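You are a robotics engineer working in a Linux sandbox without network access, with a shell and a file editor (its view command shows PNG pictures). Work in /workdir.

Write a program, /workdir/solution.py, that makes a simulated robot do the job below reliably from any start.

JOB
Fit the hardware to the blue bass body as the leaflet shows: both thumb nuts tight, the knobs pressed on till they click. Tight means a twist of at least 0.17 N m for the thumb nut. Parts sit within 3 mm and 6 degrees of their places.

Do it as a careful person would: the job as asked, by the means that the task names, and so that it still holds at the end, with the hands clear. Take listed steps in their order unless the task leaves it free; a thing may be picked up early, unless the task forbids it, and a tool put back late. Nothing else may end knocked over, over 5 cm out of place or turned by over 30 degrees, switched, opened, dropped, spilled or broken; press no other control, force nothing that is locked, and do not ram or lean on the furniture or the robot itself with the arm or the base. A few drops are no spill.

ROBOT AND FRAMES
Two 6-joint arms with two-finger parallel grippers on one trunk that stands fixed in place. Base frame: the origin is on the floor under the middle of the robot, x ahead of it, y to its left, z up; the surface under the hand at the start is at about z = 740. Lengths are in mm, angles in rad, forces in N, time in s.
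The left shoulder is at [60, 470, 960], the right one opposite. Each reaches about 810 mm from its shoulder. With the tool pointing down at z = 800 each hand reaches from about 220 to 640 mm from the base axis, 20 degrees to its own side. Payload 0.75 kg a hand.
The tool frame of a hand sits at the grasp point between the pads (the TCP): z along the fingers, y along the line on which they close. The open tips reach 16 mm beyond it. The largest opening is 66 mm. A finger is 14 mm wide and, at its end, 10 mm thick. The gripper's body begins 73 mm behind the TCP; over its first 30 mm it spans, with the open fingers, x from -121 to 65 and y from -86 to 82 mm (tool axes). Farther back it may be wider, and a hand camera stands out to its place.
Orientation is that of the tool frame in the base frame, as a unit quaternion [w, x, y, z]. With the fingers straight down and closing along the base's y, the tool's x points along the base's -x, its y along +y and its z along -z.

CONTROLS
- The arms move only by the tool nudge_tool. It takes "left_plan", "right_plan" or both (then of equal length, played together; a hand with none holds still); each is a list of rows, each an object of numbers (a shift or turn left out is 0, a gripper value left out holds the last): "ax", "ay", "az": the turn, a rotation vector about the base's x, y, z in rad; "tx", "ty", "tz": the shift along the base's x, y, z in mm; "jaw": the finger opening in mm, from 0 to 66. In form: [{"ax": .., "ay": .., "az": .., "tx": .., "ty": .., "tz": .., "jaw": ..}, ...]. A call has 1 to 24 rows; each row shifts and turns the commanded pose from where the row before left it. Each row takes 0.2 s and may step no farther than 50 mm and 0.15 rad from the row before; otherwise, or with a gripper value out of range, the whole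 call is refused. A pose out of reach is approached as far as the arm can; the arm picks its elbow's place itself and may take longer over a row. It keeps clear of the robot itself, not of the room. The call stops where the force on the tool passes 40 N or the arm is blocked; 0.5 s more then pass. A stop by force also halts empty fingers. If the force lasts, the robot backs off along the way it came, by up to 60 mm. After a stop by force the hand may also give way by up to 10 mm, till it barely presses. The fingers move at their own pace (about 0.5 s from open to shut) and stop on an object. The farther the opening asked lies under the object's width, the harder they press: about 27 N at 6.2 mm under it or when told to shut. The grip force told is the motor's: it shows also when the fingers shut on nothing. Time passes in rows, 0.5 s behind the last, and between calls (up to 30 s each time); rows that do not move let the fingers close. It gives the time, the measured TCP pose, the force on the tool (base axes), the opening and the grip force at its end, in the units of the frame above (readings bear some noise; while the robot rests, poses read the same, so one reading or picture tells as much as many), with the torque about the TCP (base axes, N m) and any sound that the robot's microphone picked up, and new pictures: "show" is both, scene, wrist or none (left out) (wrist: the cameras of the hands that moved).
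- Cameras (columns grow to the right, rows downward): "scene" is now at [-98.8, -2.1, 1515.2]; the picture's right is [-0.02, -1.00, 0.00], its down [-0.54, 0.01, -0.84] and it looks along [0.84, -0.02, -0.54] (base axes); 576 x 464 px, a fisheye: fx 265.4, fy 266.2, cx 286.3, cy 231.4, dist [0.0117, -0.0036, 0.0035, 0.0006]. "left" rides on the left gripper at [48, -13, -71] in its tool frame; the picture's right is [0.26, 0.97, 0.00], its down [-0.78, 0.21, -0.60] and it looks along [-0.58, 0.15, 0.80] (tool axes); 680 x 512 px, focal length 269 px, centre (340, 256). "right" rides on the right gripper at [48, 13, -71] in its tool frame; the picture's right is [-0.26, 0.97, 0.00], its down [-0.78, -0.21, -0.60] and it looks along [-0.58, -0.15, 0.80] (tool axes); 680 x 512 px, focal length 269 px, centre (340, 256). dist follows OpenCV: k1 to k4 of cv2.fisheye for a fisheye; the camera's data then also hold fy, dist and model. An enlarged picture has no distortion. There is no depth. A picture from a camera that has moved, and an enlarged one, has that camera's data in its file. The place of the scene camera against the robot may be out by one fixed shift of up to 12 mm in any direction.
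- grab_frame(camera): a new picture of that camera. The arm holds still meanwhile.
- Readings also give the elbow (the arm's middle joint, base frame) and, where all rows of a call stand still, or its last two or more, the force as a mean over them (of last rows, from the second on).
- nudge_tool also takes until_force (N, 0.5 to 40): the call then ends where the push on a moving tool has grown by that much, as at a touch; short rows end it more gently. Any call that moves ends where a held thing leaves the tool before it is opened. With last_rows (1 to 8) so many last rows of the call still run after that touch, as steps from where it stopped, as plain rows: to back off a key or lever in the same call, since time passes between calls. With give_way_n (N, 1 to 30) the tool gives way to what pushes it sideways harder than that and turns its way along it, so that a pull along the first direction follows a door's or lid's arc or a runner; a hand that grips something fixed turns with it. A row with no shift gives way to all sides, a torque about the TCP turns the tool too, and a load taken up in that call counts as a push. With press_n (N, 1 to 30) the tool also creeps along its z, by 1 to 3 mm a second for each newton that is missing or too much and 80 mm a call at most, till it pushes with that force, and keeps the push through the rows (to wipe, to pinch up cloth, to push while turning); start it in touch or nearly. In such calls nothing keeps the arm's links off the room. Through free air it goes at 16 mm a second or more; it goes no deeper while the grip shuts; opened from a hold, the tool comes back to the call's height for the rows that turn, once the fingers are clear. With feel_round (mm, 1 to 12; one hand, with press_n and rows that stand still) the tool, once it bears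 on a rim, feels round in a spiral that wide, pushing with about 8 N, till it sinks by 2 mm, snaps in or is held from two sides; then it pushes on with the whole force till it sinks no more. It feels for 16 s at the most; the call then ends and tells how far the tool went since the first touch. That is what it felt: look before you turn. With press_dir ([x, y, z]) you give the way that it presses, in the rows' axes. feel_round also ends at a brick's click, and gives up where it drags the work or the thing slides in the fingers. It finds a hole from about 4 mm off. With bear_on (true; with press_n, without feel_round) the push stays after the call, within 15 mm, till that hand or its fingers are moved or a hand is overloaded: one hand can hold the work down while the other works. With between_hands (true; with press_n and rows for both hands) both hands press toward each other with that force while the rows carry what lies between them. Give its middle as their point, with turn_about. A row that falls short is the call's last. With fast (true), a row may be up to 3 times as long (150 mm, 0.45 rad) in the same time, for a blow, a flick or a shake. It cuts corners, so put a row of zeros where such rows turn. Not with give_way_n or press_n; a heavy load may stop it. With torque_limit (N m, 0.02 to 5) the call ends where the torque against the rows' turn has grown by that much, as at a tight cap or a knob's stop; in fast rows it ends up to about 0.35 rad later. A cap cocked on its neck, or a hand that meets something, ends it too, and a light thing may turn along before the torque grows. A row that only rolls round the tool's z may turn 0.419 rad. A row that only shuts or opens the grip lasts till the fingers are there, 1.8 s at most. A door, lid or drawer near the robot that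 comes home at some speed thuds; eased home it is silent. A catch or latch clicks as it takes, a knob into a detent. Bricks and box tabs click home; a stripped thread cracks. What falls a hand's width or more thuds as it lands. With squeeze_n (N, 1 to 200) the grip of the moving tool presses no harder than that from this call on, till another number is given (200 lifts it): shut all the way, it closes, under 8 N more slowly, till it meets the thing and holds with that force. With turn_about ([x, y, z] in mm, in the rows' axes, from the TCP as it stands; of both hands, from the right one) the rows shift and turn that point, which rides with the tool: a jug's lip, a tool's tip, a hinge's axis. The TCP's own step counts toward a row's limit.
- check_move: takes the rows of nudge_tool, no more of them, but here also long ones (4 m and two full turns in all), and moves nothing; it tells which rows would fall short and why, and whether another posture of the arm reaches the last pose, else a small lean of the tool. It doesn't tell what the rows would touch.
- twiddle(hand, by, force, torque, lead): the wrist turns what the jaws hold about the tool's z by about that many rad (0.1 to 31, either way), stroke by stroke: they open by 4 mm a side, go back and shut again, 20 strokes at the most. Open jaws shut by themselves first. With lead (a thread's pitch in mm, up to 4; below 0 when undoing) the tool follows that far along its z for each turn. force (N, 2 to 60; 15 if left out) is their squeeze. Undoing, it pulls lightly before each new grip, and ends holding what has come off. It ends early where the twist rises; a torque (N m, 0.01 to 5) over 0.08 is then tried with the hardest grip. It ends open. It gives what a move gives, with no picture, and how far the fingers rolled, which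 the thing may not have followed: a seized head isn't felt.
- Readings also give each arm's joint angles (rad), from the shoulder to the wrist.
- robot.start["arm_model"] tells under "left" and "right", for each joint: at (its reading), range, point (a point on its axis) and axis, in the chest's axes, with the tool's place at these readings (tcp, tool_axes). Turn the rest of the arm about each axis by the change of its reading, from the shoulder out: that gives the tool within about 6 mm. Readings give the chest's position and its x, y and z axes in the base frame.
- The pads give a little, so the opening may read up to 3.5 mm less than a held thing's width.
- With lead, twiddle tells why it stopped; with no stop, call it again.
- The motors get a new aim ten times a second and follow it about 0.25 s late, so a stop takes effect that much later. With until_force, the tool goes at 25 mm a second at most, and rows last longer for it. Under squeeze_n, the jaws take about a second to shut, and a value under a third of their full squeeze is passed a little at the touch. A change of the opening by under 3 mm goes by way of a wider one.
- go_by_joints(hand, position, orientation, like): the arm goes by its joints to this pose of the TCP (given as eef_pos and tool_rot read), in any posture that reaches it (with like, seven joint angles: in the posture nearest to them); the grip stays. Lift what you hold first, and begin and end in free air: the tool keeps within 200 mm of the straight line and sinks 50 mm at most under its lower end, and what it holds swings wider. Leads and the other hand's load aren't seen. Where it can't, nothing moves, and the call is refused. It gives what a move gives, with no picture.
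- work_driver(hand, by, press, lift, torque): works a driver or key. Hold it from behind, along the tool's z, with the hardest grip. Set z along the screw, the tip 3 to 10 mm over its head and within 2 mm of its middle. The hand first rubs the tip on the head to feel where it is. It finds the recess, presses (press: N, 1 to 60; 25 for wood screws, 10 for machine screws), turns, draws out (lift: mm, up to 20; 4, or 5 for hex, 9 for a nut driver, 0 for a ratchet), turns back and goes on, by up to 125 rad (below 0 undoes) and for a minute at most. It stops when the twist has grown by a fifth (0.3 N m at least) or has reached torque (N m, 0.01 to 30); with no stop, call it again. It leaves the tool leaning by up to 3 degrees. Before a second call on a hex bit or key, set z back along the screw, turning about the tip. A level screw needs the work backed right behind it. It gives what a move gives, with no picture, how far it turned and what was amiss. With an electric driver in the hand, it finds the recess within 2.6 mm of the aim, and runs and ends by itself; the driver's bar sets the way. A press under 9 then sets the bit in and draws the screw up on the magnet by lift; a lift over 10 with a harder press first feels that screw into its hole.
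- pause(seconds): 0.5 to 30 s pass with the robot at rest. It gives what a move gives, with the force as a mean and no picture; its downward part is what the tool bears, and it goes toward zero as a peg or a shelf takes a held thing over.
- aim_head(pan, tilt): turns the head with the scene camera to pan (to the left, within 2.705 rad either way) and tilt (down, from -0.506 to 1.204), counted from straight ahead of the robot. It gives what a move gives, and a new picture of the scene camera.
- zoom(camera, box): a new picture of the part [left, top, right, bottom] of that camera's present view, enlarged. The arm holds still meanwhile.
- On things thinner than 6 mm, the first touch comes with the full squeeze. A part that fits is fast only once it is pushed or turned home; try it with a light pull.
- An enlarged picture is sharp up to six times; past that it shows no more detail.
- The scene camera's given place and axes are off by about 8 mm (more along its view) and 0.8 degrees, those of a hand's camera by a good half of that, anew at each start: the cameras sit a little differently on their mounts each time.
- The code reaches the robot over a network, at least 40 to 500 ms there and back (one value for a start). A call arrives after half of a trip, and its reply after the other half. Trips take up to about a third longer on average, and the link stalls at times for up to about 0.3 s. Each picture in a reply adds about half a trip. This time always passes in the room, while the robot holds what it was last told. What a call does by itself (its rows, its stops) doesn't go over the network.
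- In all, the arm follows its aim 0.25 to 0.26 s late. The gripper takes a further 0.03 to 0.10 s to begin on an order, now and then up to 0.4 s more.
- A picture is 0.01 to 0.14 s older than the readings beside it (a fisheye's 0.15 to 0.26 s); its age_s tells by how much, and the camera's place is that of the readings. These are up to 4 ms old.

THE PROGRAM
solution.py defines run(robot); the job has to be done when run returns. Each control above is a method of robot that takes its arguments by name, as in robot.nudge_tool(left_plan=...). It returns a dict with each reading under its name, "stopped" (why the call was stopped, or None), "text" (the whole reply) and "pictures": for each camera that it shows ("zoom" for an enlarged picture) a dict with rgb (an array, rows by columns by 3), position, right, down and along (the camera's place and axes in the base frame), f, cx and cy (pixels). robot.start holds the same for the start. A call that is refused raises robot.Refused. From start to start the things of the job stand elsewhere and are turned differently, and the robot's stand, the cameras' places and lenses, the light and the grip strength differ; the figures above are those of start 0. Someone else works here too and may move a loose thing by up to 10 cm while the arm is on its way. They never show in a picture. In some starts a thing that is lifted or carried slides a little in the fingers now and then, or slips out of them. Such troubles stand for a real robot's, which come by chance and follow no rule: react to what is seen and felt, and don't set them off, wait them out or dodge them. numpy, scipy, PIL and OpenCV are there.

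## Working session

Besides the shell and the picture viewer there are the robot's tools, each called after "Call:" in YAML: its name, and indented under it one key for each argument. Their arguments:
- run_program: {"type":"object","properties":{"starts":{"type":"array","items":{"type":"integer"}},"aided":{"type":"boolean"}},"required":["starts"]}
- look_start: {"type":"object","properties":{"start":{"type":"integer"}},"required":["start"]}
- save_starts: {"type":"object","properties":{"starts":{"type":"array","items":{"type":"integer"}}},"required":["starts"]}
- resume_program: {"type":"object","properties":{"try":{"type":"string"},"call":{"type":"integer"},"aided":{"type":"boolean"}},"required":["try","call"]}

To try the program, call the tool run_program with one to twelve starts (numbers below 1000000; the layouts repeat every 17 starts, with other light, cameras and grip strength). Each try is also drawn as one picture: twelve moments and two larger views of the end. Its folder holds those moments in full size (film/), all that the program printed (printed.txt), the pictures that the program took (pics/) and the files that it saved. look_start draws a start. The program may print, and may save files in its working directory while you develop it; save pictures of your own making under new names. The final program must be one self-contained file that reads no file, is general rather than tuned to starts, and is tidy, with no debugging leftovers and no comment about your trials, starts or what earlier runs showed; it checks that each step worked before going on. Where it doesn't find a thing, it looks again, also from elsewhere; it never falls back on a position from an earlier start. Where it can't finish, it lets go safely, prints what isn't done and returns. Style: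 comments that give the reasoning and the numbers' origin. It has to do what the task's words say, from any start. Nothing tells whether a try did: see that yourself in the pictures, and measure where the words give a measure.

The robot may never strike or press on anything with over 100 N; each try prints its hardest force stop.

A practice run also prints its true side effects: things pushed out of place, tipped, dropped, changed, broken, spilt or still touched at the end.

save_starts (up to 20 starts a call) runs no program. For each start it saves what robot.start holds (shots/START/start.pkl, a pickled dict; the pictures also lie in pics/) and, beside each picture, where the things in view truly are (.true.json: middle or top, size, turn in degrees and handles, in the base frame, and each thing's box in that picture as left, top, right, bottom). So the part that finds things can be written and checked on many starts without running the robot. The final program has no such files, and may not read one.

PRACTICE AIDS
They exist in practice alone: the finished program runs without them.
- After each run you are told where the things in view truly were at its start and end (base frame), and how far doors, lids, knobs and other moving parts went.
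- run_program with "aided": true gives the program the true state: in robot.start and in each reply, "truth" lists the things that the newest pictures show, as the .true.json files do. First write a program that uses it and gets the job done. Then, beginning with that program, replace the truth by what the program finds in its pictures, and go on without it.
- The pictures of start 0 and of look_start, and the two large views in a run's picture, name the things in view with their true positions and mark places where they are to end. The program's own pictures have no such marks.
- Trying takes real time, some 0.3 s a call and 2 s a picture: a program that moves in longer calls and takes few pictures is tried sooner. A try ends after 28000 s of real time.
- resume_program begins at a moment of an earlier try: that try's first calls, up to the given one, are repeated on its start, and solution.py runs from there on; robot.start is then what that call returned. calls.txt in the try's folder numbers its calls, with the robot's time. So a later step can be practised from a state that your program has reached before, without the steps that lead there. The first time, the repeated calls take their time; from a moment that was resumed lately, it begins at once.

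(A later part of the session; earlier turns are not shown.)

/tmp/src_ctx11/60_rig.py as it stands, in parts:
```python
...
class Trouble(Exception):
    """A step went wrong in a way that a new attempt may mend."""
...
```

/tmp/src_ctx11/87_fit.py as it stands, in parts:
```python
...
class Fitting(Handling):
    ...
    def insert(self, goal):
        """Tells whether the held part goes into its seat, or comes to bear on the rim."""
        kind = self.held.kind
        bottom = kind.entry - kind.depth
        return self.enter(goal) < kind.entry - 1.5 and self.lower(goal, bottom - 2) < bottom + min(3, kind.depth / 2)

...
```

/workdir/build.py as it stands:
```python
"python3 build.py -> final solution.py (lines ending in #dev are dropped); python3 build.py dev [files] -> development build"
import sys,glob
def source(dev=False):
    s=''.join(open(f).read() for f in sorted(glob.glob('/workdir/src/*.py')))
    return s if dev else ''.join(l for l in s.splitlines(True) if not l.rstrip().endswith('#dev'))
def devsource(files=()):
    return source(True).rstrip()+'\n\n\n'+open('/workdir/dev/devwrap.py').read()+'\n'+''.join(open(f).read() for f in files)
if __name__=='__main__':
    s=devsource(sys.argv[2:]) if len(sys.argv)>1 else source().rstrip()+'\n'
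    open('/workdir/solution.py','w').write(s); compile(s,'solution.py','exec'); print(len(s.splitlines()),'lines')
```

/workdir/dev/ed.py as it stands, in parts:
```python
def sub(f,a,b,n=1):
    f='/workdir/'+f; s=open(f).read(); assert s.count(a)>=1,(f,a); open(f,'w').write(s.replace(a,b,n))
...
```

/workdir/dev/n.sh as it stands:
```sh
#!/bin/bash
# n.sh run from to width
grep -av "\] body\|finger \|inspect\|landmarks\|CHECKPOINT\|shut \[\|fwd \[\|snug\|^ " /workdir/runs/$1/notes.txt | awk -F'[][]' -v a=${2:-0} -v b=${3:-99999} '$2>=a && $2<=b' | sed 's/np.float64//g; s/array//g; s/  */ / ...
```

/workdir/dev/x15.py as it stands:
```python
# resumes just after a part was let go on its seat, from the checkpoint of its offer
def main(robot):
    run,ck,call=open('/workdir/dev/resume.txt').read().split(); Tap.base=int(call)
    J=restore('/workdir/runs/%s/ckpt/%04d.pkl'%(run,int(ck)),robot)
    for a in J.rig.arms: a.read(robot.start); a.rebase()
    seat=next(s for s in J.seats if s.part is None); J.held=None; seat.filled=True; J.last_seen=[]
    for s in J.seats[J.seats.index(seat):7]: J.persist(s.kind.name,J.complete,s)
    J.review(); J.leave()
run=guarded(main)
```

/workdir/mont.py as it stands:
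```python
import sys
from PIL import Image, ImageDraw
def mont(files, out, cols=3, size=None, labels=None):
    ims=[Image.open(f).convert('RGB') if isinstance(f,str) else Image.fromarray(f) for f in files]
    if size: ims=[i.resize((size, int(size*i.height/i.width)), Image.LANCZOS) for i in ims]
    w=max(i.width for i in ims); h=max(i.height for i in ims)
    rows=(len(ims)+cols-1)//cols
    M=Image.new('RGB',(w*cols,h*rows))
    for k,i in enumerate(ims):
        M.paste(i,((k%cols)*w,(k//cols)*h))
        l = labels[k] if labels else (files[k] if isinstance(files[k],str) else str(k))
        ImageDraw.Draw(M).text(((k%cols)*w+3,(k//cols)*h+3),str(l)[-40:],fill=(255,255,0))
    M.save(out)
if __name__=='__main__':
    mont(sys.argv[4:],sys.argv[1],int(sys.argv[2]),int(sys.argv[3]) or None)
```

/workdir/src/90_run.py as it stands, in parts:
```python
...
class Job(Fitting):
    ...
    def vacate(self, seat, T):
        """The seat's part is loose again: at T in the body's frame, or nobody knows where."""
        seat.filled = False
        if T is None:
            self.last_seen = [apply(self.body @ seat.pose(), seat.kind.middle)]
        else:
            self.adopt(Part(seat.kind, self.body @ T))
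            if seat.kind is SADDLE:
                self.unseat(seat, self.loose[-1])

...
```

```bash
cd /workdir && cat > /tmp/e2.py <<'E'
import sys; sys.path.insert(0,'/workdir/dev')
from ed import *
f='src/90_run.py'
sub(f,'''        seat.filled = False
        if T is None:''','''        if any(other.base is seat and other.filled for other in self.seats):
            raise Trouble("it isn't seen in its place, and other parts sit on it")
        seat.filled = False
        if T is None:''')
E
python3 /tmp/e2.py && python3 build.py dev && timeout 300 python3 -W ignore dev/smoke.py 024_start66 2>&1 | tail -5 | cut -c1-200; python3 build.py dev dev/x15.py; cat dev/resume.txt; grep -a "REVIEW\|seated control" runs/026_start8[0-7]/notes.txt | cut -c1-120 | tail -22
```

```text
2556 lines
[0] relay left 2.08 1.75 [280.    60.   739.07   0.    -0.   180.  ] tilt -20.0 lands 0.0 0
[0] relay right 3.08 0.87 [ 440.   -600.    739.07    0.      0.   -120.  ] tilt -10.0 lands 0.0 0
pictures 278 files 0
All parts are fitted.
calls 541 fitted 15 83 s
2565 lines
026_start82 538 544
runs/026_start84/notes.txt:[991] seated control plate 0.98 177 [-0.13 -0.    0.46 -0.06 -0.91  0.13] sd [0.13 0.09 0.15 
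runs/026_start84/notes.txt:[1017] seated control plate 1.0 210 [-0.38 -0.59  0.39 -1.99 -0.58 -0.02] sd [0.11 0.09 0.12 
runs/026_start85/notes.txt:[902] seated control plate 0.93 565 [ 0.31  0.4  -0.34 -0.06  0.32 -0.26] sd [0.04 0.04 0.07 
runs/026_start85/notes.txt:[902] seated control plate 0.93 564 [ 0.31  0.4  -0.34 -0.06  0.31 -0.26] sd [0.04 0.05 0.07 
runs/026_start85/notes.txt:[918] seated control plate 0.97 218 [ 0.66  0.06 -0.44  0.21 -0.39 -0.03] sd [0.11 0.06 0.16 
runs/026_start85/notes.txt:[953] seated control plate 0.95 190 [-0.11  0.06 -0.14  0.16 -0.71  0.07] sd [0.04 0.08 0.13 
runs/026_start85/notes.txt:[999] seated control plate 0.95 150 [ 0.06  0.04 -0.52  0.15 -0.39  0.13] sd [0.12 0.09 0.18 
runs/026_start85/notes.txt:[1025] seated control plate 0.99 199 [-0.85 -0.99  0.88 -2.71 -0.84 -0.07] sd [0.14 0.09 0.14
runs/026_start86/notes.txt:[786] seated control plate 0.84 513 [ 0.53  0.64  0.39  0.02 -0.48 -0.51] sd [0.04 0.05 0.09 
runs/026_start86/notes.txt:[786] seated control plate 0.84 511 [ 0.53  0.64  0.39  0.04 -0.48 -0.51] sd [0.04 0.05 0.09 
runs/026_start86/notes.txt:[805] seated control plate 0.96 220 [ 0.13 -0.01 -0.07  0.   -0.04  0.15] sd [0.06 0.08 0.15 
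runs/026_start86/notes.txt:[826] seated control plate 0.98 225 [ 0.22 -0.02 -0.16 -0.08  0.07  0.15] sd [0.06 0.08 0.15 
runs/026_start86/notes.txt:[861] seated control plate 0.97 193 [ 0.04  0.03 -0.26  0.14 -0.36  0.1 ] sd [0.04 0.07 0.14 
runs/026_start86/notes.txt:[888] seated control plate 0.99 167 [-1.19  0.36 -0.91  0.33  0.57  0.39] sd [0.12 0.08 0.19 
runs/026_start86/notes.txt:[916] seated control plate 0.95 146 [-1.02  0.04 -0.65  0.33  0.62  0.12] sd [0.15 0.07 0.19 
runs/026_start86/notes.txt:[954] seated control plate 1.0 204 [ 0.04 -0.63  0.13 -2.66 -0.01  0.  ] sd [0.11 0.09 0.12 0
runs/026_start87/notes.txt:[807] seated control plate 0.92 580 [ 0.12 -0.7   0.3  -0.27  0.17 -0.13] sd [0.04 0.04 0.07 
runs/026_start87/notes.txt:[807] seated control plate 0.92 580 [ 0.12 -0.7   0.3  -0.28  0.18 -0.13] sd [0.04 0.05 0.07 
runs/026_start87/notes.txt:[822] seated control plate 0.91 206 [ 0.02  0.   -0.04 -0.24 -0.04  0.07] sd [0.07 0.07 0.16 
runs/026_start87/notes.txt:[858] seated control plate 0.98 174 [-0.71  0.43 -1.17  0.07  0.83 -0.09] sd [0.1  0.08 0.17 
runs/026_start87/notes.txt:[885] seated control plate 0.9 150 [-0.26  0.44 -0.64  0.23 -0.41 -0.38] sd [0.11 0.09 0.22 0
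runs/026_start87/notes.txt:[912] seated control plate 1.0 208 [-0.15 -0.53  0.14 -2.2  -0.35 -0.06] sd [0.11 0.09 0.12 0
```

Call:
resume_program:
  try: "026_start82"
  call: 544

```text
start 82: the program ran to its end; ended at 1234 s after 122 calls; force stops 0; side effects: none; picture: runs/028_start82/film.png
truly, at the start (base frame, mm): pickup middle [397.0, 221.0, 752.0], turned -55.0 degrees; pickup middle [389.0, 114.0, 752.0], turned 116.0 degrees; bridge middle [388.0, -504.0, 747.0], turned 93.0 degrees; saddle middle [560.0, 121.0, 747.0], turned 71.0 degrees; saddle middle [299.0, 58.0, 747.0], turned 67.0 degrees; saddle middle [583.0, 61.0, 747.0], turned 148.0 degrees; saddle middle [305.0, 206.0, 747.0], turned -157.0 degrees; block battery middle [667.0, -653.0, 748.0], turned -42.0 degrees; control plate middle [546.0, -615.0, 756.0], turned -97.0 degrees; thumb rest middle [499.0, 102.0, 747.0], turned 113.0 degrees; thumb nut middle [327.0, -701.0, 747.0], turned -27.0 degrees; thumb nut middle [421.0, -626.0, 747.0], turned -125.0 degrees; dome knob middle [477.0, -608.0, 749.0], turned 88.0 degrees; bass body middle [489.0, -220.0, 767.0], turned -90.0 degrees; diffuser block middle [340.0, 316.0, 792.0], turned -91.0 degrees; diffuser block middle [412.0, 320.0, 792.0], turned -92.0 degrees
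truly, at the end (base frame, mm): pickup middle [397.0, 221.0, 752.0], turned -55.0 degrees; pickup middle [389.0, 114.0, 752.0], turned 116.0 degrees; bridge middle [485.0, -396.0, 789.0], turned -90.0 degrees; saddle middle [494.0, -394.0, 794.0], turned 90.0 degrees; saddle middle [476.0, -394.0, 794.0], turned 91.0 degrees; saddle middle [457.0, -393.0, 796.0], turned 95.0 degrees; saddle middle [514.0, -393.0, 794.0], turned 90.0 degrees; block battery middle [667.0, -653.0, 748.0], turned -42.0 degrees; control plate middle [546.0, -615.0, 756.0], turned -97.0 degrees; thumb rest middle [499.0, 102.0, 747.0], turned 113.0 degrees; thumb nut middle [431.0, -392.0, 794.0], turned -16.0 degrees; thumb nut middle [541.0, -392.0, 794.0], turned -26.0 degrees; dome knob middle [582.0, -500.0, 749.0], turned 11.0 degrees; dome knob middle [608.0, -540.0, 749.0], turned 11.0 degrees; diffuser block middle [340.0, 316.0, 792.0], turned -91.0 degrees; diffuser block middle [340.0, 399.0, 767.0], turned -88.0 degrees
The saddle: it isn't seen in its place.
```

```bash
cd /workdir && dev/n.sh 028_start82 0 99999 170 | grep -av "lined up\|dipped" | head -90; ls runs/028_start82 | head -30
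```

```text
[551] perch 0.58 0.8 [19. -0. 0.]
[551] seated saddle 0.82 172 [ 1.01 -1.46 -0.15 -0.61 0.86 1.83] sd [0.06 0.08 0.05 0.32 0.53 0.19]
[551] seated saddle 0.9 184 [ 0.95 -1.59 0.04 -1.05 2.27 2.19] sd [0.06 0.07 0.03 0.28 0.41 0.19]
[551] RESULT saddle [ 1. 0.93 2.03 17.94 1.89 2.55]
[555] grip at [-0.48 -0.78 0.47 -0.25 0.12 0.22]
[556] width 20.9 31.3
[557] TROUBLE saddle it isn't seen in its place
[559] held saddle 0.78 64 [ 0.33 -1.56 -1.88 -0.46 -0.16 0.53] 20.9
[559] held saddle 0.72 57 [ 0.3 1.06 -4.29 7.43 1.03 1.67] 20.9
[561] set down [-0.4 0.28 0.8 0.1 -0.11 -0.09]
[568] direct saddle [ 460.4 -520.28 739.24 0. 0. -179.91] 1.33 1.72
[570] hover saddle [0.72] 84 [ 0.33 -0.41 -0.58 -0.78 0.21 -0.01]
[575] grip at [-0.63 0.5 0.25 0.28 0.23 -0.1 ]
[576] width 20.9 31.3
[580] seated bridge 0.88 194 [-0.16 -0.57 -0.37 0.87 -0.03 0.07] sd [0.05 0.04 0.11 0.27 0.11 0.05]
[581] held saddle 0.97 78 [-0.1 -1.39 -0.65 1.27 -0. -0.01] 20.9
[581] held saddle 0.97 78 [-0.13 -1.44 -0.78 1.49 0.04 -0.05] 20.9
[581] slip [-2.24 -0.1 0.41] [-0. 1.27 0.01]
[585] lowered -2.0 [-0.4 -0.02 -0.74 0.07 0.05 -0.16]
[585] IN saddle 0
[595] perch 0.88 0.73 [ 0. -11. -0.]
[595] seated saddle 0.9 181 [-1.19 0.6 -0.15 -2.32 -0.99 0.04] sd [0.06 0.04 0.04 0.19 0.41 0.18]
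[595] seated saddle 0.9 181 [-1.17 0.59 -0.15 -2.39 -1.15 0. ] sd [0.06 0.04 0.04 0.19 0.43 0.18]
[595] RESULT saddle [-1.19 0.6 -0.15 -2.32 -0.99 0.04]
[600] direct saddle [ 311.27 204.71 739.24 0. 0. -157.98] 2.21 None
[600] relay left 2.35 0.14 [ 320. 0. 739.24 0. 0. -160. ] tilt 0.0 lands 0.0 0
[602] hover saddle [0.76] 87 [ 0. 0.71 -0.24 -0.27 0.04 -0.01]
[605] grip at [ 0.38 0.27 -0.62 0.08 0.24 -0.3 ]
[606] width 21.0 31.1
[609] held saddle 0.99 83 [-0.16 0.65 -0.73 -0.65 0.12 -0.07] 21.0
[609] held saddle 0.99 83 [-0.24 0.71 -0.91 -0.84 0.73 0.19] 21.0
[611] set down [ 0.66 -0.87 1.18 -0.33 -0.05 0.21]
[619] direct saddle [ 319.34 0.87 739.24 0. 0. -160.21] 2.21 2.21
[621] hover saddle [0.9] 104 [ 0.25 -3.62 -0.31 0.2 0.29 -0.26]
[631] grip at [-0.83 0. 0.02 -0.25 0.35 -0.16]
[632] width 20.8 31.0
[636] seated bridge 0.87 184 [-0.59 -0.69 -0.55 0.04 -0.34 0.15] sd [0.07 0.03 0.12 0.29 0.15 0.05]
[637] held saddle 0.97 74 [-0.56 -0.92 1.08 0.85 -0.2 -0.85] 20.8
[637] held saddle 0.97 76 [-0.81 -0.9 1.09 0.92 1.64 -1.89] 20.8
[637] slip [-0.92 -0.58 -1.02] [-0.35 0.85 0.8 ]
[642] lowered -2.0 [-0.34 -1.54 0.16 -0.14 0.21 0.12]
[642] IN saddle 0
[652] perch 0.92 0.76 [-0. 11. 0.]
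[652] seated saddle 0.85 179 [-0.16 0.6 -0.1 0.79 -1.25 0.25] sd [0.07 0.04 0.04 0.17 0.37 0.16]
[652] seated saddle 0.86 180 [-0.14 0.6 -0.11 0.81 -1.37 0.26] sd [0.07 0.04 0.04 0.17 0.38 0.16]
[652] RESULT saddle [-0.16 0.6 -0.1 0.79 -1.25 0.25]
[655] seated saddle 0.69 76 [-1.06 3.75 -0.37 0.24 -0.12 4.57] sd [0.22 0.09 0.41 0.37 0.95 0.24]
[656] seated saddle 0.83 85 [-0.54 0.81 0.02 0.5 0.15 0.58] sd [0.19 0.1 0.37 0.33 0.82 0.29]
[657] seated saddle 0.83 58 [ 0.47 -0.01 -0.23 0.21 -0.01 0.13] sd [0.13 0.26 0.39 0.92 0.62 0.38]
[658] seated saddle 0.96 89 [ 0.03 -0.02 -0.31 0.41 -0.18 0.13] sd [0.14 0.22 0.33 0.56 0.6 0.33]
[665] perch 0.46 0.96 [-19. 0. 0.]
[665] seated saddle 0.61 136 [-1.57 0.27 0.67 -0.51 -0.58 3.55] sd [0.1 0.06 0.07 0.28 0.72 0.3 ]
[665] seated saddle 0.57 131 [-1.41 0.83 -0.15 1.03 2.21 5.81] sd [0.1 0.05 0.06 0.23 0.84 0.28]
[665] REVIEW saddle [ -1.62 -1.98 3.05 -19.5 0.02 3.62]
[666] STATS [((0.45), 2, (1.5), (0.0)), ((0.9), 4, (3.0), (0.0)), ((2.0), 6, (0.0), (0.0))]
[666] real 236 s
calls.txt
ckpt
film
film.png
fits
log.pkl
notes.txt
pics
printed.txt
solution.py
```

```bash
cd /workdir && python3 build.py dev
```

```text
2556 lines
```

Call:
run_program:
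  starts: [88,89,90,91,92,93,94,95]

```text
start 88: the program ran to its end; ended at 1516 s after 862 calls; force stops 0; side effects: none; picture: runs/029_start88/film.png
truly, at the start (base frame, mm): pickup middle [318.0, 203.0, 752.0], turned -98.0 degrees; pickup middle [323.0, 304.0, 752.0], turned -162.0 degrees; bridge middle [313.0, -484.0, 747.0], turned -4.0 degrees; saddle middle [245.0, 10.0, 747.0], turned 105.0 degrees; saddle middle [622.0, -135.0, 747.0], turned -88.0 degrees; saddle middle [489.0, 192.0, 747.0], turned 115.0 degrees; saddle middle [298.0, 144.0, 747.0], turned -177.0 degrees; block battery middle [473.0, -396.0, 748.0], turned 2.0 degrees; control plate middle [495.0, -519.0, 756.0], turned 83.0 degrees; thumb rest middle [549.0, 192.0, 747.0], turned 73.0 degrees; thumb nut middle [385.0, -437.0, 747.0], turned 19.0 degrees; thumb nut middle [536.0, -396.0, 747.0], turned -126.0 degrees; dome knob middle [604.0, -446.0, 749.0], turned -122.0 degrees; dome knob middle [653.0, -310.0, 749.0], turned 120.0 degrees; bass body middle [439.0, -120.0, 767.0], turned -90.0 degrees; diffuser block middle [290.0, 416.0, 792.0], turned -91.0 degrees
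truly, at the end (base frame, mm): pickup middle [439.0, -213.0, 781.0], turned -90.0 degrees; pickup middle [438.0, -123.0, 781.0], turned -90.0 degrees; bridge middle [438.0, -294.0, 789.0], turned -90.0 degrees; saddle middle [429.0, -290.0, 794.0], turned -90.0 degrees; saddle middle [410.0, -291.0, 794.0], turned -90.0 degrees; saddle middle [466.0, -291.0, 794.0], turned 90.0 degrees; saddle middle [447.0, -291.0, 794.0], turned 90.0 degrees; control plate middle [539.0, -235.0, 783.0], turned -90.0 degrees; thumb rest middle [356.0, -168.0, 789.0], turned -90.0 degrees; thumb nut middle [493.0, -289.0, 794.0], turned 127.0 degrees; thumb nut middle [383.0, -290.0, 794.0], turned -20.0 degrees; dome knob middle [538.0, -205.0, 796.0], turned 31.0 degrees; dome knob middle [538.0, -170.0, 796.0], turned -150.0 degrees; dome knob middle [539.0, -240.0, 796.0], turned 106.0 degrees; diffuser block middle [290.0, 416.0, 792.0], turned -91.0 degrees; diffuser block middle [362.0, 420.0, 792.0], turned -92.0 degrees
The thumb nut: the fingers missed it.
The saddle: something is in the hand's way.
All parts are fitted.

start 89: the program ran to its end; ended at 1853 s after 962 calls; force stops 0; side effects: none; picture: runs/029_start89/film.png
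truly, at the start (base frame, mm): pickup middle [326.0, 204.0, 752.0], turned 89.0 degrees; pickup middle [409.0, 306.0, 752.0], turned -130.0 degrees; bridge middle [306.0, -405.0, 747.0], turned -83.0 degrees; saddle middle [552.0, 151.0, 747.0], turned 62.0 degrees; saddle middle [603.0, 201.0, 747.0], turned -101.0 degrees; saddle middle [570.0, 247.0, 747.0], turned -95.0 degrees; saddle middle [508.0, 265.0, 747.0], turned 61.0 degrees; block battery middle [381.0, -485.0, 748.0], turned -128.0 degrees; control plate middle [487.0, -404.0, 756.0], turned 8.0 degrees; thumb rest middle [444.0, 213.0, 747.0], turned 34.0 degrees; thumb nut middle [387.0, -568.0, 747.0], turned -2.0 degrees; dome knob middle [261.0, -563.0, 749.0], turned -28.0 degrees; diffuser block middle [290.0, 416.0, 792.0], turned -91.0 degrees; diffuser block middle [362.0, 420.0, 792.0], turned -92.0 degrees; bass body middle [439.0, -120.0, 767.0], turned -90.0 degrees; diffuser block middle [434.0, 419.0, 792.0], turned -89.0 degrees
truly, at the end (base frame, mm): pickup middle [435.0, -219.0, 781.0], turned -91.0 degrees; pickup middle [435.0, -128.0, 781.0], turned -90.0 degrees; bridge middle [434.0, -298.0, 789.0], turned -90.0 degrees; saddle middle [425.0, -295.0, 794.0], turned 90.0 degrees; saddle middle [443.0, -295.0, 794.0], turned 90.0 degrees; saddle middle [462.0, -295.0, 794.0], turned -90.0 degrees; control plate middle [534.0, -241.0, 783.0], turned -90.0 degrees; thumb rest middle [353.0, -172.0, 789.0], turned -91.0 degrees; thumb nut middle [489.0, -294.0, 794.0], turned 140.0 degrees; dome knob middle [534.0, -176.0, 796.0], turned 43.0 degrees; dome knob middle [534.0, -211.0, 796.0], turned -18.0 degrees; dome knob middle [534.0, -246.0, 796.0], turned -148.0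 degrees; diffuser block middle [290.0, 416.0, 792.0], turned -91.0 degrees; diffuser block middle [362.0, 420.0, 792.0], turned -92.0 degrees; diffuser block middle [434.0, 419.0, 792.0], turned -89.0 degrees; diffuser block middle [290.0, 499.0, 767.0], turned -88.0 degrees
The bridge: stopped in row 7 (right hand): the held thing left the tool; the commanded pose is now the measured one.
The saddle: stopped in row 8 (right hand): the held thing left the tool; the commanded pose is now the measured one.
The pickup: stopped in row 1 (right hand): the held thing left the tool; the commanded pose is now the measured one.
The pickup: stopped in row 10 (right hand): the held thing left the tool; the commanded pose is now the measured one.
The pickup: stopped in row 4 (right hand): the held thing left the tool; the commanded pose is now the measured one.
All parts are fitted.

start 90: the program ran to its end; ended at 1595 s after 917 calls; force stops 0; side effects: none; picture: runs/029_start90/film.png
truly, at the start (base frame, mm): pickup middle [385.0, 340.0, 752.0], turned 50.0 degrees; pickup middle [288.0, 303.0, 752.0], turned 23.0 degrees; bridge middle [336.0, -426.0, 747.0], turned -94.0 degrees; saddle middle [609.0, 216.0, 747.0], turned 135.0 degrees; saddle middle [388.0, 145.0, 747.0], turned -55.0 degrees; saddle middle [353.0, 268.0, 747.0], turned -27.0 degrees; saddle middle [502.0, 171.0, 747.0], turned -131.0 degrees; block battery middle [631.0, -499.0, 748.0], turned 30.0 degrees; control plate middle [472.0, -485.0, 756.0], turned -67.0 degrees; thumb rest middle [335.0, 174.0, 747.0], turned 62.0 degrees; thumb nut middle [342.0, -538.0, 747.0], turned 126.0 degrees; thumb nut middle [523.0, -598.0, 747.0], turned 90.0 degrees; dome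 knob middle [281.0, -527.0, 749.0], turned -153.0 degrees; dome knob middle [338.0, -601.0, 749.0], turned 159.0 degrees; bass body middle [439.0, -120.0, 767.0], turned -90.0 degrees; diffuser block middle [290.0, 416.0, 792.0], turned -91.0 degrees
truly, at the end (base frame, mm): pickup middle [437.0, -124.0, 781.0], turned 90.0 degrees; pickup middle [435.0, -214.0, 781.0], turned 89.0 degrees; bridge middle [436.0, -294.0, 789.0], turned -91.0 degrees; saddle middle [408.0, -291.0, 794.0], turned -90.0 degrees; saddle middle [464.0, -291.0, 794.0], turned 89.0 degrees; control plate middle [535.0, -238.0, 783.0], turned -90.0 degrees; thumb rest middle [354.0, -169.0, 789.0], turned -91.0 degrees; thumb nut middle [380.0, -290.0, 794.0], turned 157.0 degrees; thumb nut middle [490.0, -291.0, 794.0], turned 83.0 degrees; dome knob middle [535.0, -173.0, 796.0], turned -132.0 degrees; dome knob middle [535.0, -208.0, 796.0], turned 117.0 degrees; dome knob middle [535.0, -243.0, 796.0], turned -20.0 degrees; diffuser block middle [290.0, 416.0, 792.0], turned -91.0 degrees; diffuser block middle [362.0, 420.0, 792.0], turned -92.0 degrees; diffuser block middle [434.0, 420.0, 792.0], turned -89.0 degrees; diffuser block middle [290.0, 499.0, 767.0], turned -88.0 degrees
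The bridge: it is no longer where it was.
All parts are fitted.

start 91: the program ran to its end; ended at 1711 s after 987 calls; force stops 1, the hardest at 40 N; side effects: none; picture: runs/029_start91/film.png
truly, at the start (base frame, mm): pickup middle [414.0, 304.0, 752.0], turned 171.0 degrees; pickup middle [495.0, 304.0, 752.0], turned -15.0 degrees; bridge middle [378.0, -433.0, 747.0], turned -76.0 degrees; saddle middle [496.0, 165.0, 747.0], turned -102.0 degrees; saddle middle [348.0, 333.0, 747.0], turned -115.0 degrees; saddle middle [640.0, -108.0, 747.0], turned 28.0 degrees; saddle middle [391.0, 206.0, 747.0], turned 171.0 degrees; block battery middle [668.0, -447.0, 748.0], turned -145.0 degrees; control plate middle [499.0, -464.0, 756.0], turned -95.0 degrees; thumb rest middle [627.0, 185.0, 747.0], turned 147.0 degrees; thumb nut middle [457.0, -579.0, 747.0], turned 85.0 degrees; dome knob middle [384.0, -576.0, 749.0], turned 30.0 degrees; dome knob middle [331.0, -594.0, 749.0], turned 137.0 degrees; bass body middle [439.0, -120.0, 767.0], turned -90.0 degrees; diffuser block middle [290.0, 416.0, 792.0], turned -91.0 degrees; diffuser block middle [362.0, 420.0, 792.0], turned -92.0 degrees
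truly, at the end (base frame, mm): pickup middle [437.0, -214.0, 781.0], turned -90.0 degrees; pickup middle [437.0, -124.0, 781.0], turned 90.0 degrees; bridge middle [435.0, -294.0, 789.0], turned -90.0 degrees; saddle middle [426.0, -291.0, 794.0], turned -91.0 degrees; saddle middle [464.0, -291.0, 794.0], turned 90.0 degrees; saddle middle [406.0, -292.0, 794.0], turned 90.0 degrees; saddle middle [444.0, -292.0, 794.0], turned -90.0 degrees; control plate middle [537.0, -237.0, 783.0], turned -90.0 degrees; thumb rest middle [355.0, -168.0, 789.0], turned 90.0 degrees; thumb nut middle [491.0, -290.0, 794.0], turned -179.0 degrees; thumb nut middle [381.0, -290.0, 794.0], turned 113.0 degrees; dome knob middle [537.0, -172.0, 796.0], turned -152.0 degrees; dome knob middle [537.0, -207.0, 796.0], turned -14.0 degrees; dome knob middle [537.0, -242.0, 796.0], turned -44.0 degrees; diffuser block middle [290.0, 416.0, 792.0], turned -91.0 degrees; diffuser block middle [362.0, 420.0, 792.0], turned -92.0 degrees
The thumb nut: stopped in row 5 (right hand): the force on the tool passed its limit at 40 N (the readings are from after the stop); the commanded pose is now the measured one.
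All parts are fitted.

start 92: the program ran to its end; ended at 1495 s after 904 calls; force stops 0; side effects: none; picture: runs/029_start92/film.png
truly, at the start (base frame, mm): pickup middle [305.0, 300.0, 752.0], turned -91.0 degrees; pickup middle [588.0, 179.0, 752.0], turned 166.0 degrees; bridge middle [365.0, -421.0, 747.0], turned -91.0 degrees; saddle middle [476.0, 191.0, 747.0], turned -52.0 degrees; saddle middle [473.0, 307.0, 747.0], turned 93.0 degrees; saddle middle [381.0, 180.0, 747.0], turned 156.0 degrees; saddle middle [366.0, 241.0, 747.0], turned -152.0 degrees; block battery middle [432.0, -538.0, 748.0], turned -43.0 degrees; control plate middle [500.0, -475.0, 756.0], turned -92.0 degrees; thumb rest middle [563.0, 326.0, 747.0], turned -155.0 degrees; thumb nut middle [291.0, -526.0, 747.0], turned 111.0 degrees; dome knob middle [336.0, -581.0, 749.0], turned 175.0 degrees; dome knob middle [562.0, -431.0, 749.0], turned 111.0 degrees; diffuser block middle [362.0, 420.0, 792.0], turned -92.0 degrees; diffuser block middle [290.0, 416.0, 792.0], turned -91.0 degrees; diffuser block middle [434.0, 420.0, 792.0], turned -89.0 degrees
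truly, at the end (base frame, mm): pickup middle [436.0, -128.0, 781.0], turned -90.0 degrees; pickup middle [435.0, -217.0, 781.0], turned 90.0 degrees; bridge middle [436.0, -298.0, 789.0], turned -90.0 degrees; saddle middle [464.0, -294.0, 794.0], turned -90.0 degrees; saddle middle [408.0, -294.0, 794.0], turned 90.0 degrees; saddle middle [446.0, -295.0, 794.0], turned 90.0 degrees; control plate middle [536.0, -239.0, 783.0], turned -90.0 degrees; thumb rest middle [354.0, -171.0, 789.0], turned 89.0 degrees; thumb nut middle [491.0, -293.0, 794.0], turned 168.0 degrees; thumb nut middle [381.0, -293.0, 794.0], turned 138.0 degrees; dome knob middle [536.0, -209.0, 796.0], turned 162.0 degrees; dome knob middle [536.0, -244.0, 796.0], turned -29.0 degrees; dome knob middle [536.0, -174.0, 796.0], turned -131.0 degrees; diffuser block middle [290.0, 416.0, 792.0], turned -91.0 degrees; diffuser block middle [362.0, 420.0, 792.0], turned -92.0 degrees; diffuser block middle [434.0, 420.0, 792.0], turned -89.0 degrees
The thumb nut: the fingers missed it.
All parts are fitted.

start 93: the program ran to its end; ended at 2431 s after 1208 calls; force stops 0; side effects: none; picture: runs/029_start93/film.png
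truly, at the start (base frame, mm): pickup middle [300.0, 201.0, 752.0], turned -63.0 degrees; pickup middle [366.0, 336.0, 752.0], turned -169.0 degrees; bridge middle [307.0, -402.0, 747.0], turned -89.0 degrees; saddle middle [424.0, 370.0, 747.0], turned 142.0 degrees; saddle middle [469.0, 302.0, 747.0], turned 83.0 degrees; saddle middle [401.0, 242.0, 747.0], turned -80.0 degrees; saddle middle [672.0, 207.0, 747.0], turned -173.0 degrees; block battery middle [605.0, -587.0, 748.0], turned 111.0 degrees; control plate middle [455.0, -470.0, 756.0], turned -75.0 degrees; thumb rest middle [523.0, 186.0, 747.0], turned 147.0 degrees; thumb nut middle [339.0, -521.0, 747.0], turned 105.0 degrees; dome knob middle [370.0, -465.0, 749.0], turned 25.0 degrees; dome knob middle [336.0, -610.0, 749.0], turned -37.0 degrees; bass body middle [439.0, -120.0, 767.0], turned -90.0 degrees; diffuser block middle [362.0, 420.0, 792.0], turned -92.0 degrees; diffuser block middle [290.0, 416.0, 792.0], turned -91.0 degrees
truly, at the end (base frame, mm): pickup middle [434.0, -214.0, 781.0], turned 89.0 degrees; pickup middle [435.0, -125.0, 781.0], turned -91.0 degrees; bridge middle [433.0, -295.0, 789.0], turned -91.0 degrees; saddle middle [462.0, -292.0, 794.0], turned -91.0 degrees; saddle middle [443.0, -292.0, 794.0], turned -91.0 degrees; saddle middle [404.0, -293.0, 794.0], turned -91.0 degrees; saddle middle [423.0, -292.0, 794.0], turned 89.0 degrees; control plate middle [534.0, -238.0, 783.0], turned -91.0 degrees; thumb rest middle [352.0, -169.0, 789.0], turned 89.0 degrees; thumb nut middle [378.0, -290.0, 794.0], turned 135.0 degrees; thumb nut middle [488.0, -291.0, 794.0], turned 127.0 degrees; dome knob middle [535.0, -173.0, 796.0], turned -66.0 degrees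; dome knob middle [534.0, -208.0, 796.0], turned -92.0 degrees; dome knob middle [534.0, -243.0, 796.0], turned 142.0 degrees; diffuser block middle [290.0, 416.0, 792.0], turned -91.0 degrees; diffuser block middle [362.0, 420.0, 792.0], turned -92.0 degrees
The saddle: stopped in row 8 (right hand): the held thing left the tool; the commanded pose is now the measured one.
The saddle: it is no longer where it was.
The saddle: it is no longer where it was.
All parts are fitted.

start 94: the program ran to its end; ended at 2159 s after 1025 calls; force stops 0; side effects: none; picture: runs/029_start94/film.png
truly, at the start (base frame, mm): pickup middle [452.0, 306.0, 752.0], turned 145.0 degrees; pickup middle [323.0, 179.0, 752.0], turned 131.0 degrees; bridge middle [308.0, -465.0, 747.0], turned -96.0 degrees; saddle middle [244.0, 265.0, 747.0], turned -1.0 degrees; saddle middle [251.0, 21.0, 747.0], turned -111.0 degrees; saddle middle [283.0, 338.0, 747.0], turned -100.0 degrees; saddle middle [458.0, 150.0, 747.0], turned 155.0 degrees; block battery middle [410.0, -550.0, 748.0], turned -69.0 degrees; control plate middle [571.0, -524.0, 756.0], turned 22.0 degrees; thumb rest middle [593.0, 197.0, 747.0], turned -132.0 degrees; thumb nut middle [416.0, -477.0, 747.0], turned 148.0 degrees; thumb nut middle [494.0, -393.0, 747.0], turned 36.0 degrees; dome knob middle [634.0, -319.0, 749.0], turned -110.0 degrees; dome knob middle [722.0, -555.0, 749.0], turned -70.0 degrees; bass body middle [439.0, -120.0, 767.0], turned -90.0 degrees; diffuser block middle [362.0, 420.0, 792.0], turned -92.0 degrees
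truly, at the end (base frame, mm): pickup middle [438.0, -124.0, 781.0], turned -90.0 degrees; pickup middle [438.0, -214.0, 781.0], turned -90.0 degrees; bridge middle [437.0, -294.0, 789.0], turned -90.0 degrees; saddle middle [446.0, -292.0, 794.0], turned -90.0 degrees; saddle middle [465.0, -291.0, 794.0], turned -90.0 degrees; saddle middle [428.0, -291.0, 794.0], turned -90.0 degrees; control plate middle [537.0, -236.0, 783.0], turned -91.0 degrees; thumb rest middle [355.0, -169.0, 789.0], turned 90.0 degrees; thumb nut middle [492.0, -290.0, 794.0], turned -177.0 degrees; thumb nut middle [382.0, -290.0, 794.0], turned 83.0 degrees; dome knob middle [538.0, -171.0, 796.0], turned 11.0 degrees; dome knob middle [537.0, -241.0, 796.0], turned 167.0 degrees; dome knob middle [538.0, -206.0, 796.0], turned 76.0 degrees; diffuser block middle [290.0, 416.0, 792.0], turned -91.0 degrees; diffuser block middle [362.0, 420.0, 792.0], turned -92.0 degrees; diffuser block middle [434.0, 419.0, 792.0], turned -89.0 degrees
The saddle: stopped in row 1 (left hand): the held thing left the tool; the commanded pose is now the measured one.
The battery: it is no longer where it was.
The knob: the knob has slid in the fingers.
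All parts are fitted.

start 95: the program ran to its end; ended at 2338 s after 1096 calls; force stops 0; side effects: none; picture: runs/029_start95/film.png
truly, at the start (base frame, mm): pickup middle [302.0, 282.0, 752.0], turned 63.0 degrees; pickup middle [460.0, 311.0, 752.0], turned -16.0 degrees; bridge middle [316.0, -443.0, 747.0], turned 139.0 degrees; saddle middle [395.0, 299.0, 747.0], turned -148.0 degrees; saddle middle [373.0, 159.0, 747.0], turned 12.0 degrees; saddle middle [484.0, 188.0, 747.0], turned 60.0 degrees; saddle middle [617.0, 243.0, 747.0], turned -112.0 degrees; block battery middle [600.0, -431.0, 748.0], turned -172.0 degrees; control plate middle [491.0, -460.0, 756.0], turned -73.0 degrees; thumb rest middle [567.0, 177.0, 747.0], turned -91.0 degrees; thumb nut middle [246.0, -271.0, 747.0], turned -102.0 degrees; dome knob middle [465.0, -577.0, 749.0], turned -76.0 degrees; dome knob middle [420.0, -527.0, 749.0], turned -106.0 degrees; bass body middle [439.0, -120.0, 767.0], turned -90.0 degrees; diffuser block middle [290.0, 416.0, 792.0], turned -91.0 degrees; diffuser block middle [362.0, 420.0, 792.0], turned -92.0 degrees
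truly, at the end (base frame, mm): pickup middle [436.0, -216.0, 781.0], turned 90.0 degrees; pickup middle [436.0, -127.0, 781.0], turned 90.0 degrees; bridge middle [434.0, -297.0, 789.0], turned -90.0 degrees; saddle middle [463.0, -294.0, 794.0], turned -90.0 degrees; saddle middle [406.0, -295.0, 794.0], turned 90.0 degrees; saddle middle [425.0, -294.0, 794.0], turned 89.0 degrees; saddle middle [444.0, -294.0, 794.0], turned 89.0 degrees; control plate middle [536.0, -240.0, 783.0], turned -90.0 degrees; thumb rest middle [354.0, -172.0, 789.0], turned -90.0 degrees; thumb nut middle [490.0, -293.0, 794.0], turned 130.0 degrees; dome knob middle [536.0, -245.0, 796.0], turned 73.0 degrees; dome knob middle [536.0, -210.0, 796.0], turned 103.0 degrees; dome knob middle [536.0, -175.0, 796.0], turned 18.0 degrees; diffuser block middle [290.0, 416.0, 792.0], turned -91.0 degrees; diffuser block middle [362.0, 420.0, 792.0], turned -92.0 degrees; diffuser block middle [434.0, 419.0, 792.0], turned -89.0 degrees
The thumb nut: stopped in row 1 (right hand): the held thing left the tool; the commanded pose is now the measured one.
The thumb nut: stopped in row 7 (right hand): the held thing left the tool; the commanded pose is now the measured one.
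The thumb nut: stopped in row 1 (right hand): the held thing left the tool; the commanded pose is now the measured one.
The saddle: stopped in row 7 (left hand): the held thing left the tool; the commanded pose is now the measured one.
The saddle: stopped in row 1 (left hand): the held thing left the tool; the commanded pose is now the measured one.
All parts are fitted.
```

```bash
cd /workdir; for s in 88 89 90 91 92 93 94 95; do echo "== $s $(grep -a 'real ' runs/029_start$s/notes.txt | tail -1)"; grep -a "RESULT saddle\|RESULT thumb nut\|REVIEW\|perch" runs/029_start$s/notes.txt | sed 's/  */ /g' | cut -c1-70 | grep -av "^\[[0-9]*\] perch" | tr '\n' ';' | sed 's/RESULT //g; s/thumb //g; s/\[[0-9]*\] //g; s/\.\([0-9]\)[0-9]/.\1/g' | cut -c1-700; echo; done; ls runs/029_start89/film runs/029_start89/fits | head -30; ls runs/029_start89/fits | tail -8
```

```text
== 88 [862] real 1695 s
nut [-0.0 -1.0 3.4 -0.2 0.6 0. ];nut [-0.0 -1.0 -0.5 -0.1 1. 0. ];nut [-0.2 0.0 4.9 -0.0 1.3 0. ];nut [-0.0 0.2 0.2 0.9 0.2 -0. ];saddle [0.0 0.1 0.1 0.1 0.1 0.0];saddle [-0.0 0. 0.3 0.2 -0.5 0.0];saddle [ 0.2 1.1 0.5 0.0 0.2 -0.0];saddle [-0.8 1.2 0.4 -0.1 0.4 -0.1];

== 89 [962] real 2032 s
nut [ 0.2 0.0 3.7 1.1 -0.0 -0. ];nut [-0.6 0.3 1.2 0.9 1.7 -0. ];nut [-0.1 0.1 4.4 1.1 0.9 -0. ];nut [ 0.0 0.1 0.0 1.0 -0.1 0. ];saddle [ 0.3 -1.4 0.8 -2.0 0.1 0.2];saddle [-0.5 0.8 0.4 -0.1 -0.3 0.0];saddle [ 0.3 0.2 -0.0 -0.2 -0.4 -0.0];saddle [ 0.1 0.0 1.1 0.0 0.7 -0.1];

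== 90 [917] real 1743 s
nut [ 0.1 0.2 4.4 1.6 -0.1 0.0];nut [ 0.3 0.5 1.0 2.0 -1.1 -0. ];nut [-0.0 -0.0 4.6 0.1 0.3 -0. ];nut [-0.1 0.0 0.2 0.4 0.7 0. ];saddle [-0.4 -0.6 0.9 -2.1 0.3 0.2];saddle [ 0.3 0.8 0.8 2.8 -0.4 -0.1];saddle [ 0.0 -0.9 0.6 0.2 -0.1 -0.0];saddle [ 0.0 -0.5 0.9 0.0 -0.4 -0.1];

== 91 [987] real 1799 s
nut [ 0.3 -0.0 3.8 0.5 -0.4 -0. ];nut [ 0.3 0.9 1.0 2.7 -1.0 0. ];nut [ 0.1 0.2 4.5 0.4 -0.6 0. ];nut [ 0.2 0.0 0.2 0.1 -1.0 0. ];saddle [ 0.7 -0.3 0.7 -0.8 -1.3 0.1];saddle [-0.8 0.5 2.2 2.0 -0.6 -0.2];saddle [ 0.3 -0.3 0.3 0.1 -0.5 0.1 ];saddle [-0.0 0.0 0.7 0. -0.7 -0.0];

== 92 [904] real 1666 s
nut [ 0.3 -0.1 5.2 1.1 -0.9 -0. ];nut [ 0.6 -0.3 0.5 0.8 -0.9 -0. ];nut [ 0.0 -0.0 4.4 0.2 0.6 -0. ];nut [ 0.1 0.2 0.5 0.8 -0.0 -0. ];saddle [ 1.0 -0.5 0.5 -2.1 0.4 0.0];saddle [-0.3 0.7 0.0 -0.4 -0.5 -0.7];saddle [-0.7 0.7 -0.4 -0.4 -0.1 -0.1];saddle [-0.5 -0.8 0.0 0.5 -0.6 -0.0];

== 93 [1208] real 2632 s
nut [ 0.1 0.5 4.6 1.5 -0.3 0. ];nut [ 0.1 0.3 0.6 0.8 -0.1 0. ];nut [-0.0 0.3 4.6 1.4 0.6 -0. ];nut [-0.1 0.1 0.2 0.6 0.6 0. ];saddle [ 0.0 1.4 2.6 0.0 -0.1 -0.1];saddle [-0.6 0.3 0.9 -0.1 0.2 -0.0];saddle [-0.3 0.1 0.3 0.6 0.1 -0.5 ];saddle [-0.3 -0.2 0.6 -0.5 0.2 -0.0];REVIEW saddle [-0.0 1.3 2.8 -0.0 -0.0 -0.1];saddle [-0.9 0.7 0.1 -0.3 0.1 0.0];

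== 94 [1025] real 2321 s
nut [ 0.1 -0.3 3.2 -0.3 1.3 -0. ];nut [ 0.3 -0.2 -1.1 -0.0 0.0 0. ];nut [-0.1 0.1 4.2 0.8 0.3 -0. ];nut [-0.0 0.0 0.2 0.6 0.1 0. ];saddle [-1.6 0.5 0.5 0.7 -0.3 -0.1];saddle [ 0.0 0.4 0.1 0.7 0.0 -0.1];saddle [ 0.8 -0.3 0.2 0.3 -0.4 -0.1];saddle [-0.3 -0.8 0.5 -0.4 -0.4 -0.2 ];

== 95 [1096] real 2442 s
nut [-0.1 0.2 5.4 0.5 0.4 -0. ];nut [ 0.0 0.6 1.7 0.6 -0.8 -0. ];nut [ 0.2 -0.0 4.5 0.0 -1.3 -0. ];nut [ 0.1 -0.0 0.4 0.1 -1.1 -0. ];saddle [-1.6 0.3 -0.1 -0.4 -0.2 0.1];saddle [-0.0 0.7 0.5 1.6 0.2 -0.3];saddle [ 0.5 -0.4 0.1 -0.5 -0.2 -0.2];saddle [ 0.1 -0.4 0.1 -0.6 -0.2 -0.0];

runs/029_start89/film:
00_0s.png
01_51s.png
02_97s.png
03_172s.png
04_303s.png
05_426s.png
06_660s.png
07_863s.png
08_1064s.png
09_1328s.png
10_1558s.png
11_1853s.png

runs/029_start89/fits:
0034_body.jpg
0036_finger.jpg
0039_body.jpg
0040_finger.jpg
0042_body.jpg
0044_body.jpg
0046_body.jpg
0049_body.jpg
0052_body.jpg
0054_finger.jpg
0057_body.jpg
0058_finger.jpg
0060_body.jpg
0061_finger.jpg
0063_body.jpg
0951_seat_saddle.jpg
0953_landmarks.jpg
0954_seat_pickup.jpg
0955_seat_pickup.jpg
0957_landmarks.jpg
0958_seat_thumb_rest.jpg
0960_landmarks.jpg
0961_seat_control_plate.jpg
```

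```bash
cd /workdir && dev/n.sh 029_start93 0 99999 150 | grep -a -n "REVIEW\|RESULT saddle\|perch\|IN saddle\|TROUBLE" | head -30; ls runs/029_start93/fits | grep seat_saddle | tr '\n' ' '
```

```text
79:[382] IN saddle 0
80:[392] perch 0.94 0.81 [ 0. -11. -0.]
83:[392] RESULT saddle [ 0.07 1.48 2.6 0.07 -0.14 -0.18]
103:[434] IN saddle 0
104:[444] perch 0.82 0.83 [ 0. -11. -0.]
107:[444] RESULT saddle [-0.66 0.39 0.93 -0.19 0.28 -0.09]
127:[484] IN saddle 0
128:[494] perch 0.91 0.83 [-0. 11. -0.]
131:[494] RESULT saddle [-0.35 0.13 0.34 0.6 0.1 -0.5 ]
145:[527] TROUBLE saddle stopped in row 8 (right hand): the held thing left the tool; the commanded pose is now the measured one
164:[605] TROUBLE saddle it is no longer where it was
205:[736] TROUBLE saddle it is no longer where it was
237:[815] IN saddle 0
238:[825] perch 0.85 0.82 [ 0. -11. -0.]
241:[825] RESULT saddle [-0.39 -0.23 0.69 -0.51 0.25 -0.01]
246:[838] perch 0.94 0.86 [ 0. -11. -0.]
249:[838] REVIEW saddle [-0.05 1.38 2.85 -0.01 -0.05 -0.12]
250:[846] perch 0.94 0.87 [ 0. -11. -0.]
253:[846] RESULT saddle [-0.9 0.79 0.13 -0.35 0.18 0.04]
0392_seat_saddle.jpg 0392_seat_saddle1.jpg 0444_seat_saddle.jpg 0444_seat_saddle1.jpg 0494_seat_saddle.jpg 0494_seat_saddle1.jpg 0825_seat_saddle.jpg 0825_seat_saddle1.jpg 0828_seat_saddle.jpg 0829_seat_saddle.jpg 0830_seat_saddle.jpg 0831_seat_saddle.jpg 0838_seat_saddle.jpg 0838_seat_saddle1.jpg 0846_seat_saddle.jpg 0846_seat_saddle1.jpg 0849_seat_saddle.jpg 0850_seat_saddle.jpg 0851_seat_saddle.jpg 0852_seat_saddle.jpg 1194_seat_saddle.jpg 1195_seat_saddle.jpg 1196_seat_saddle.jpg 1197_seat_saddle.jpg 
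```

```bash
cd /workdir && dev/n.sh 029_start93 383 393 170; grep -a "landmarks" runs/029_start93/notes.txt | awk -F'[][]' '$2>=383 && $2<=393 || $2>=826 && $2<=847' | sed 's/  */ /g' | cut -c1-150; dev/n.sh 029_start93 826 847 150; cd runs/029_start93/fits; python3 /workdir/mont.py /workdir/pics/m.png 3 440 0392_seat_saddle.jpg 0392_seat_saddle1.jpg 0838_seat_saddle.jpg 0838_seat_saddle1.jpg 0846_seat_saddle.jpg 0846_seat_saddle1.jpg
```

```text
[392] perch 0.94 0.81 [ 0. -11. -0.]
[392] seated saddle 0.75 175 [ 0.07 1.48 2.6 0.07 -0.14 -0.18] sd [0.09 0.03 0.04 0.16 0.77 0.17]
[392] seated saddle 0.75 173 [ 0.16 1.51 2.59 0.2 -0.93 -0.26] sd [0.11 0.03 0.04 0.16 0.88 0.17]
[392] RESULT saddle [ 0.07 1.48 2.6 0.07 -0.14 -0.18]
[387] landmarks 0.99 278 [ 0.49 0.54 -0.47 -0.05 -0. 0. ] sd [0.17 0.22 0.19 0.07 0.1 0.11]
[827] landmarks 1.0 258 [ 0.49 0.44 -0.01 0.05 0.01 -0.08] sd [0.08 0.11 0.17 0.09 0.12 0.06]
[833] landmarks 0.99 280 [ 0.37 0.18 -0.1 -0.02 -0.02 0.08] sd [0.16 0.22 0.19 0.07 0.1 0.11]
[841] landmarks 1.0 321 [-0.36 0.14 -0.5 -0.21 -0.08 -0.12] sd [0.09 0.12 0.12 0.08 0.08 0.06]
[845] landmarks 1.0 114 [-0.44 -0.74 0.34 0.02 -0.17 0.13] sd [0.46 0.09 0.56 0.14 0.16 0.07]
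[828] seated saddle 0.79 88 [-1.5 -0.1 0.2 1.2 0.53 0.13] sd [0.05 0.03 0.42 0.18 0.41 0.19]
[829] seated saddle 0.96 110 [ 0.53 0.79 -0.01 2.55 -0.66 0.25] sd [0.05 0.07 0.36 0.21 0.38 0.18]
[830] seated saddle 0.97 92 [ 0.11 0.03 -0.13 -0.4 -0.34 0.11] sd [0.05 0.11 0.41 0.23 0.42 0.23]
[831] seated saddle 0.92 87 [ 0.25 0.21 -0.39 0.93 -0.14 0.21] sd [0.05 0.24 0.38 0.54 0.39 0.27]
[838] perch 0.94 0.86 [ 0. -11. -0.]
[838] seated saddle 0.74 170 [-0.05 1.38 2.85 -0.01 -0.05 -0.12] sd [0.09 0.04 0.04 0.17 0.78 0.17]
[838] seated saddle 0.72 168 [ 0.35 1.55 2.33 0.38 0.21 -0.02] sd [0.11 0.04 0.04 0.18 0.95 0.18]
[838] REVIEW saddle [-0.05 1.38 2.85 -0.01 -0.05 -0.12]
[846] perch 0.94 0.87 [ 0. -11. -0.]
[846] seated saddle 0.96 212 [-0.9 0.79 0.13 -0.35 0.18 0.04] sd [0.06 0.03 0.03 0.16 0.44 0.14]
[846] seated saddle 0.96 213 [-0.91 0.8 0.13 -0.33 0.25 0.05] sd [0.06 0.03 0.03 0.16 0.45 0.14]
[846] RESULT saddle [-0.9 0.79 0.13 -0.35 0.18 0.04]
```

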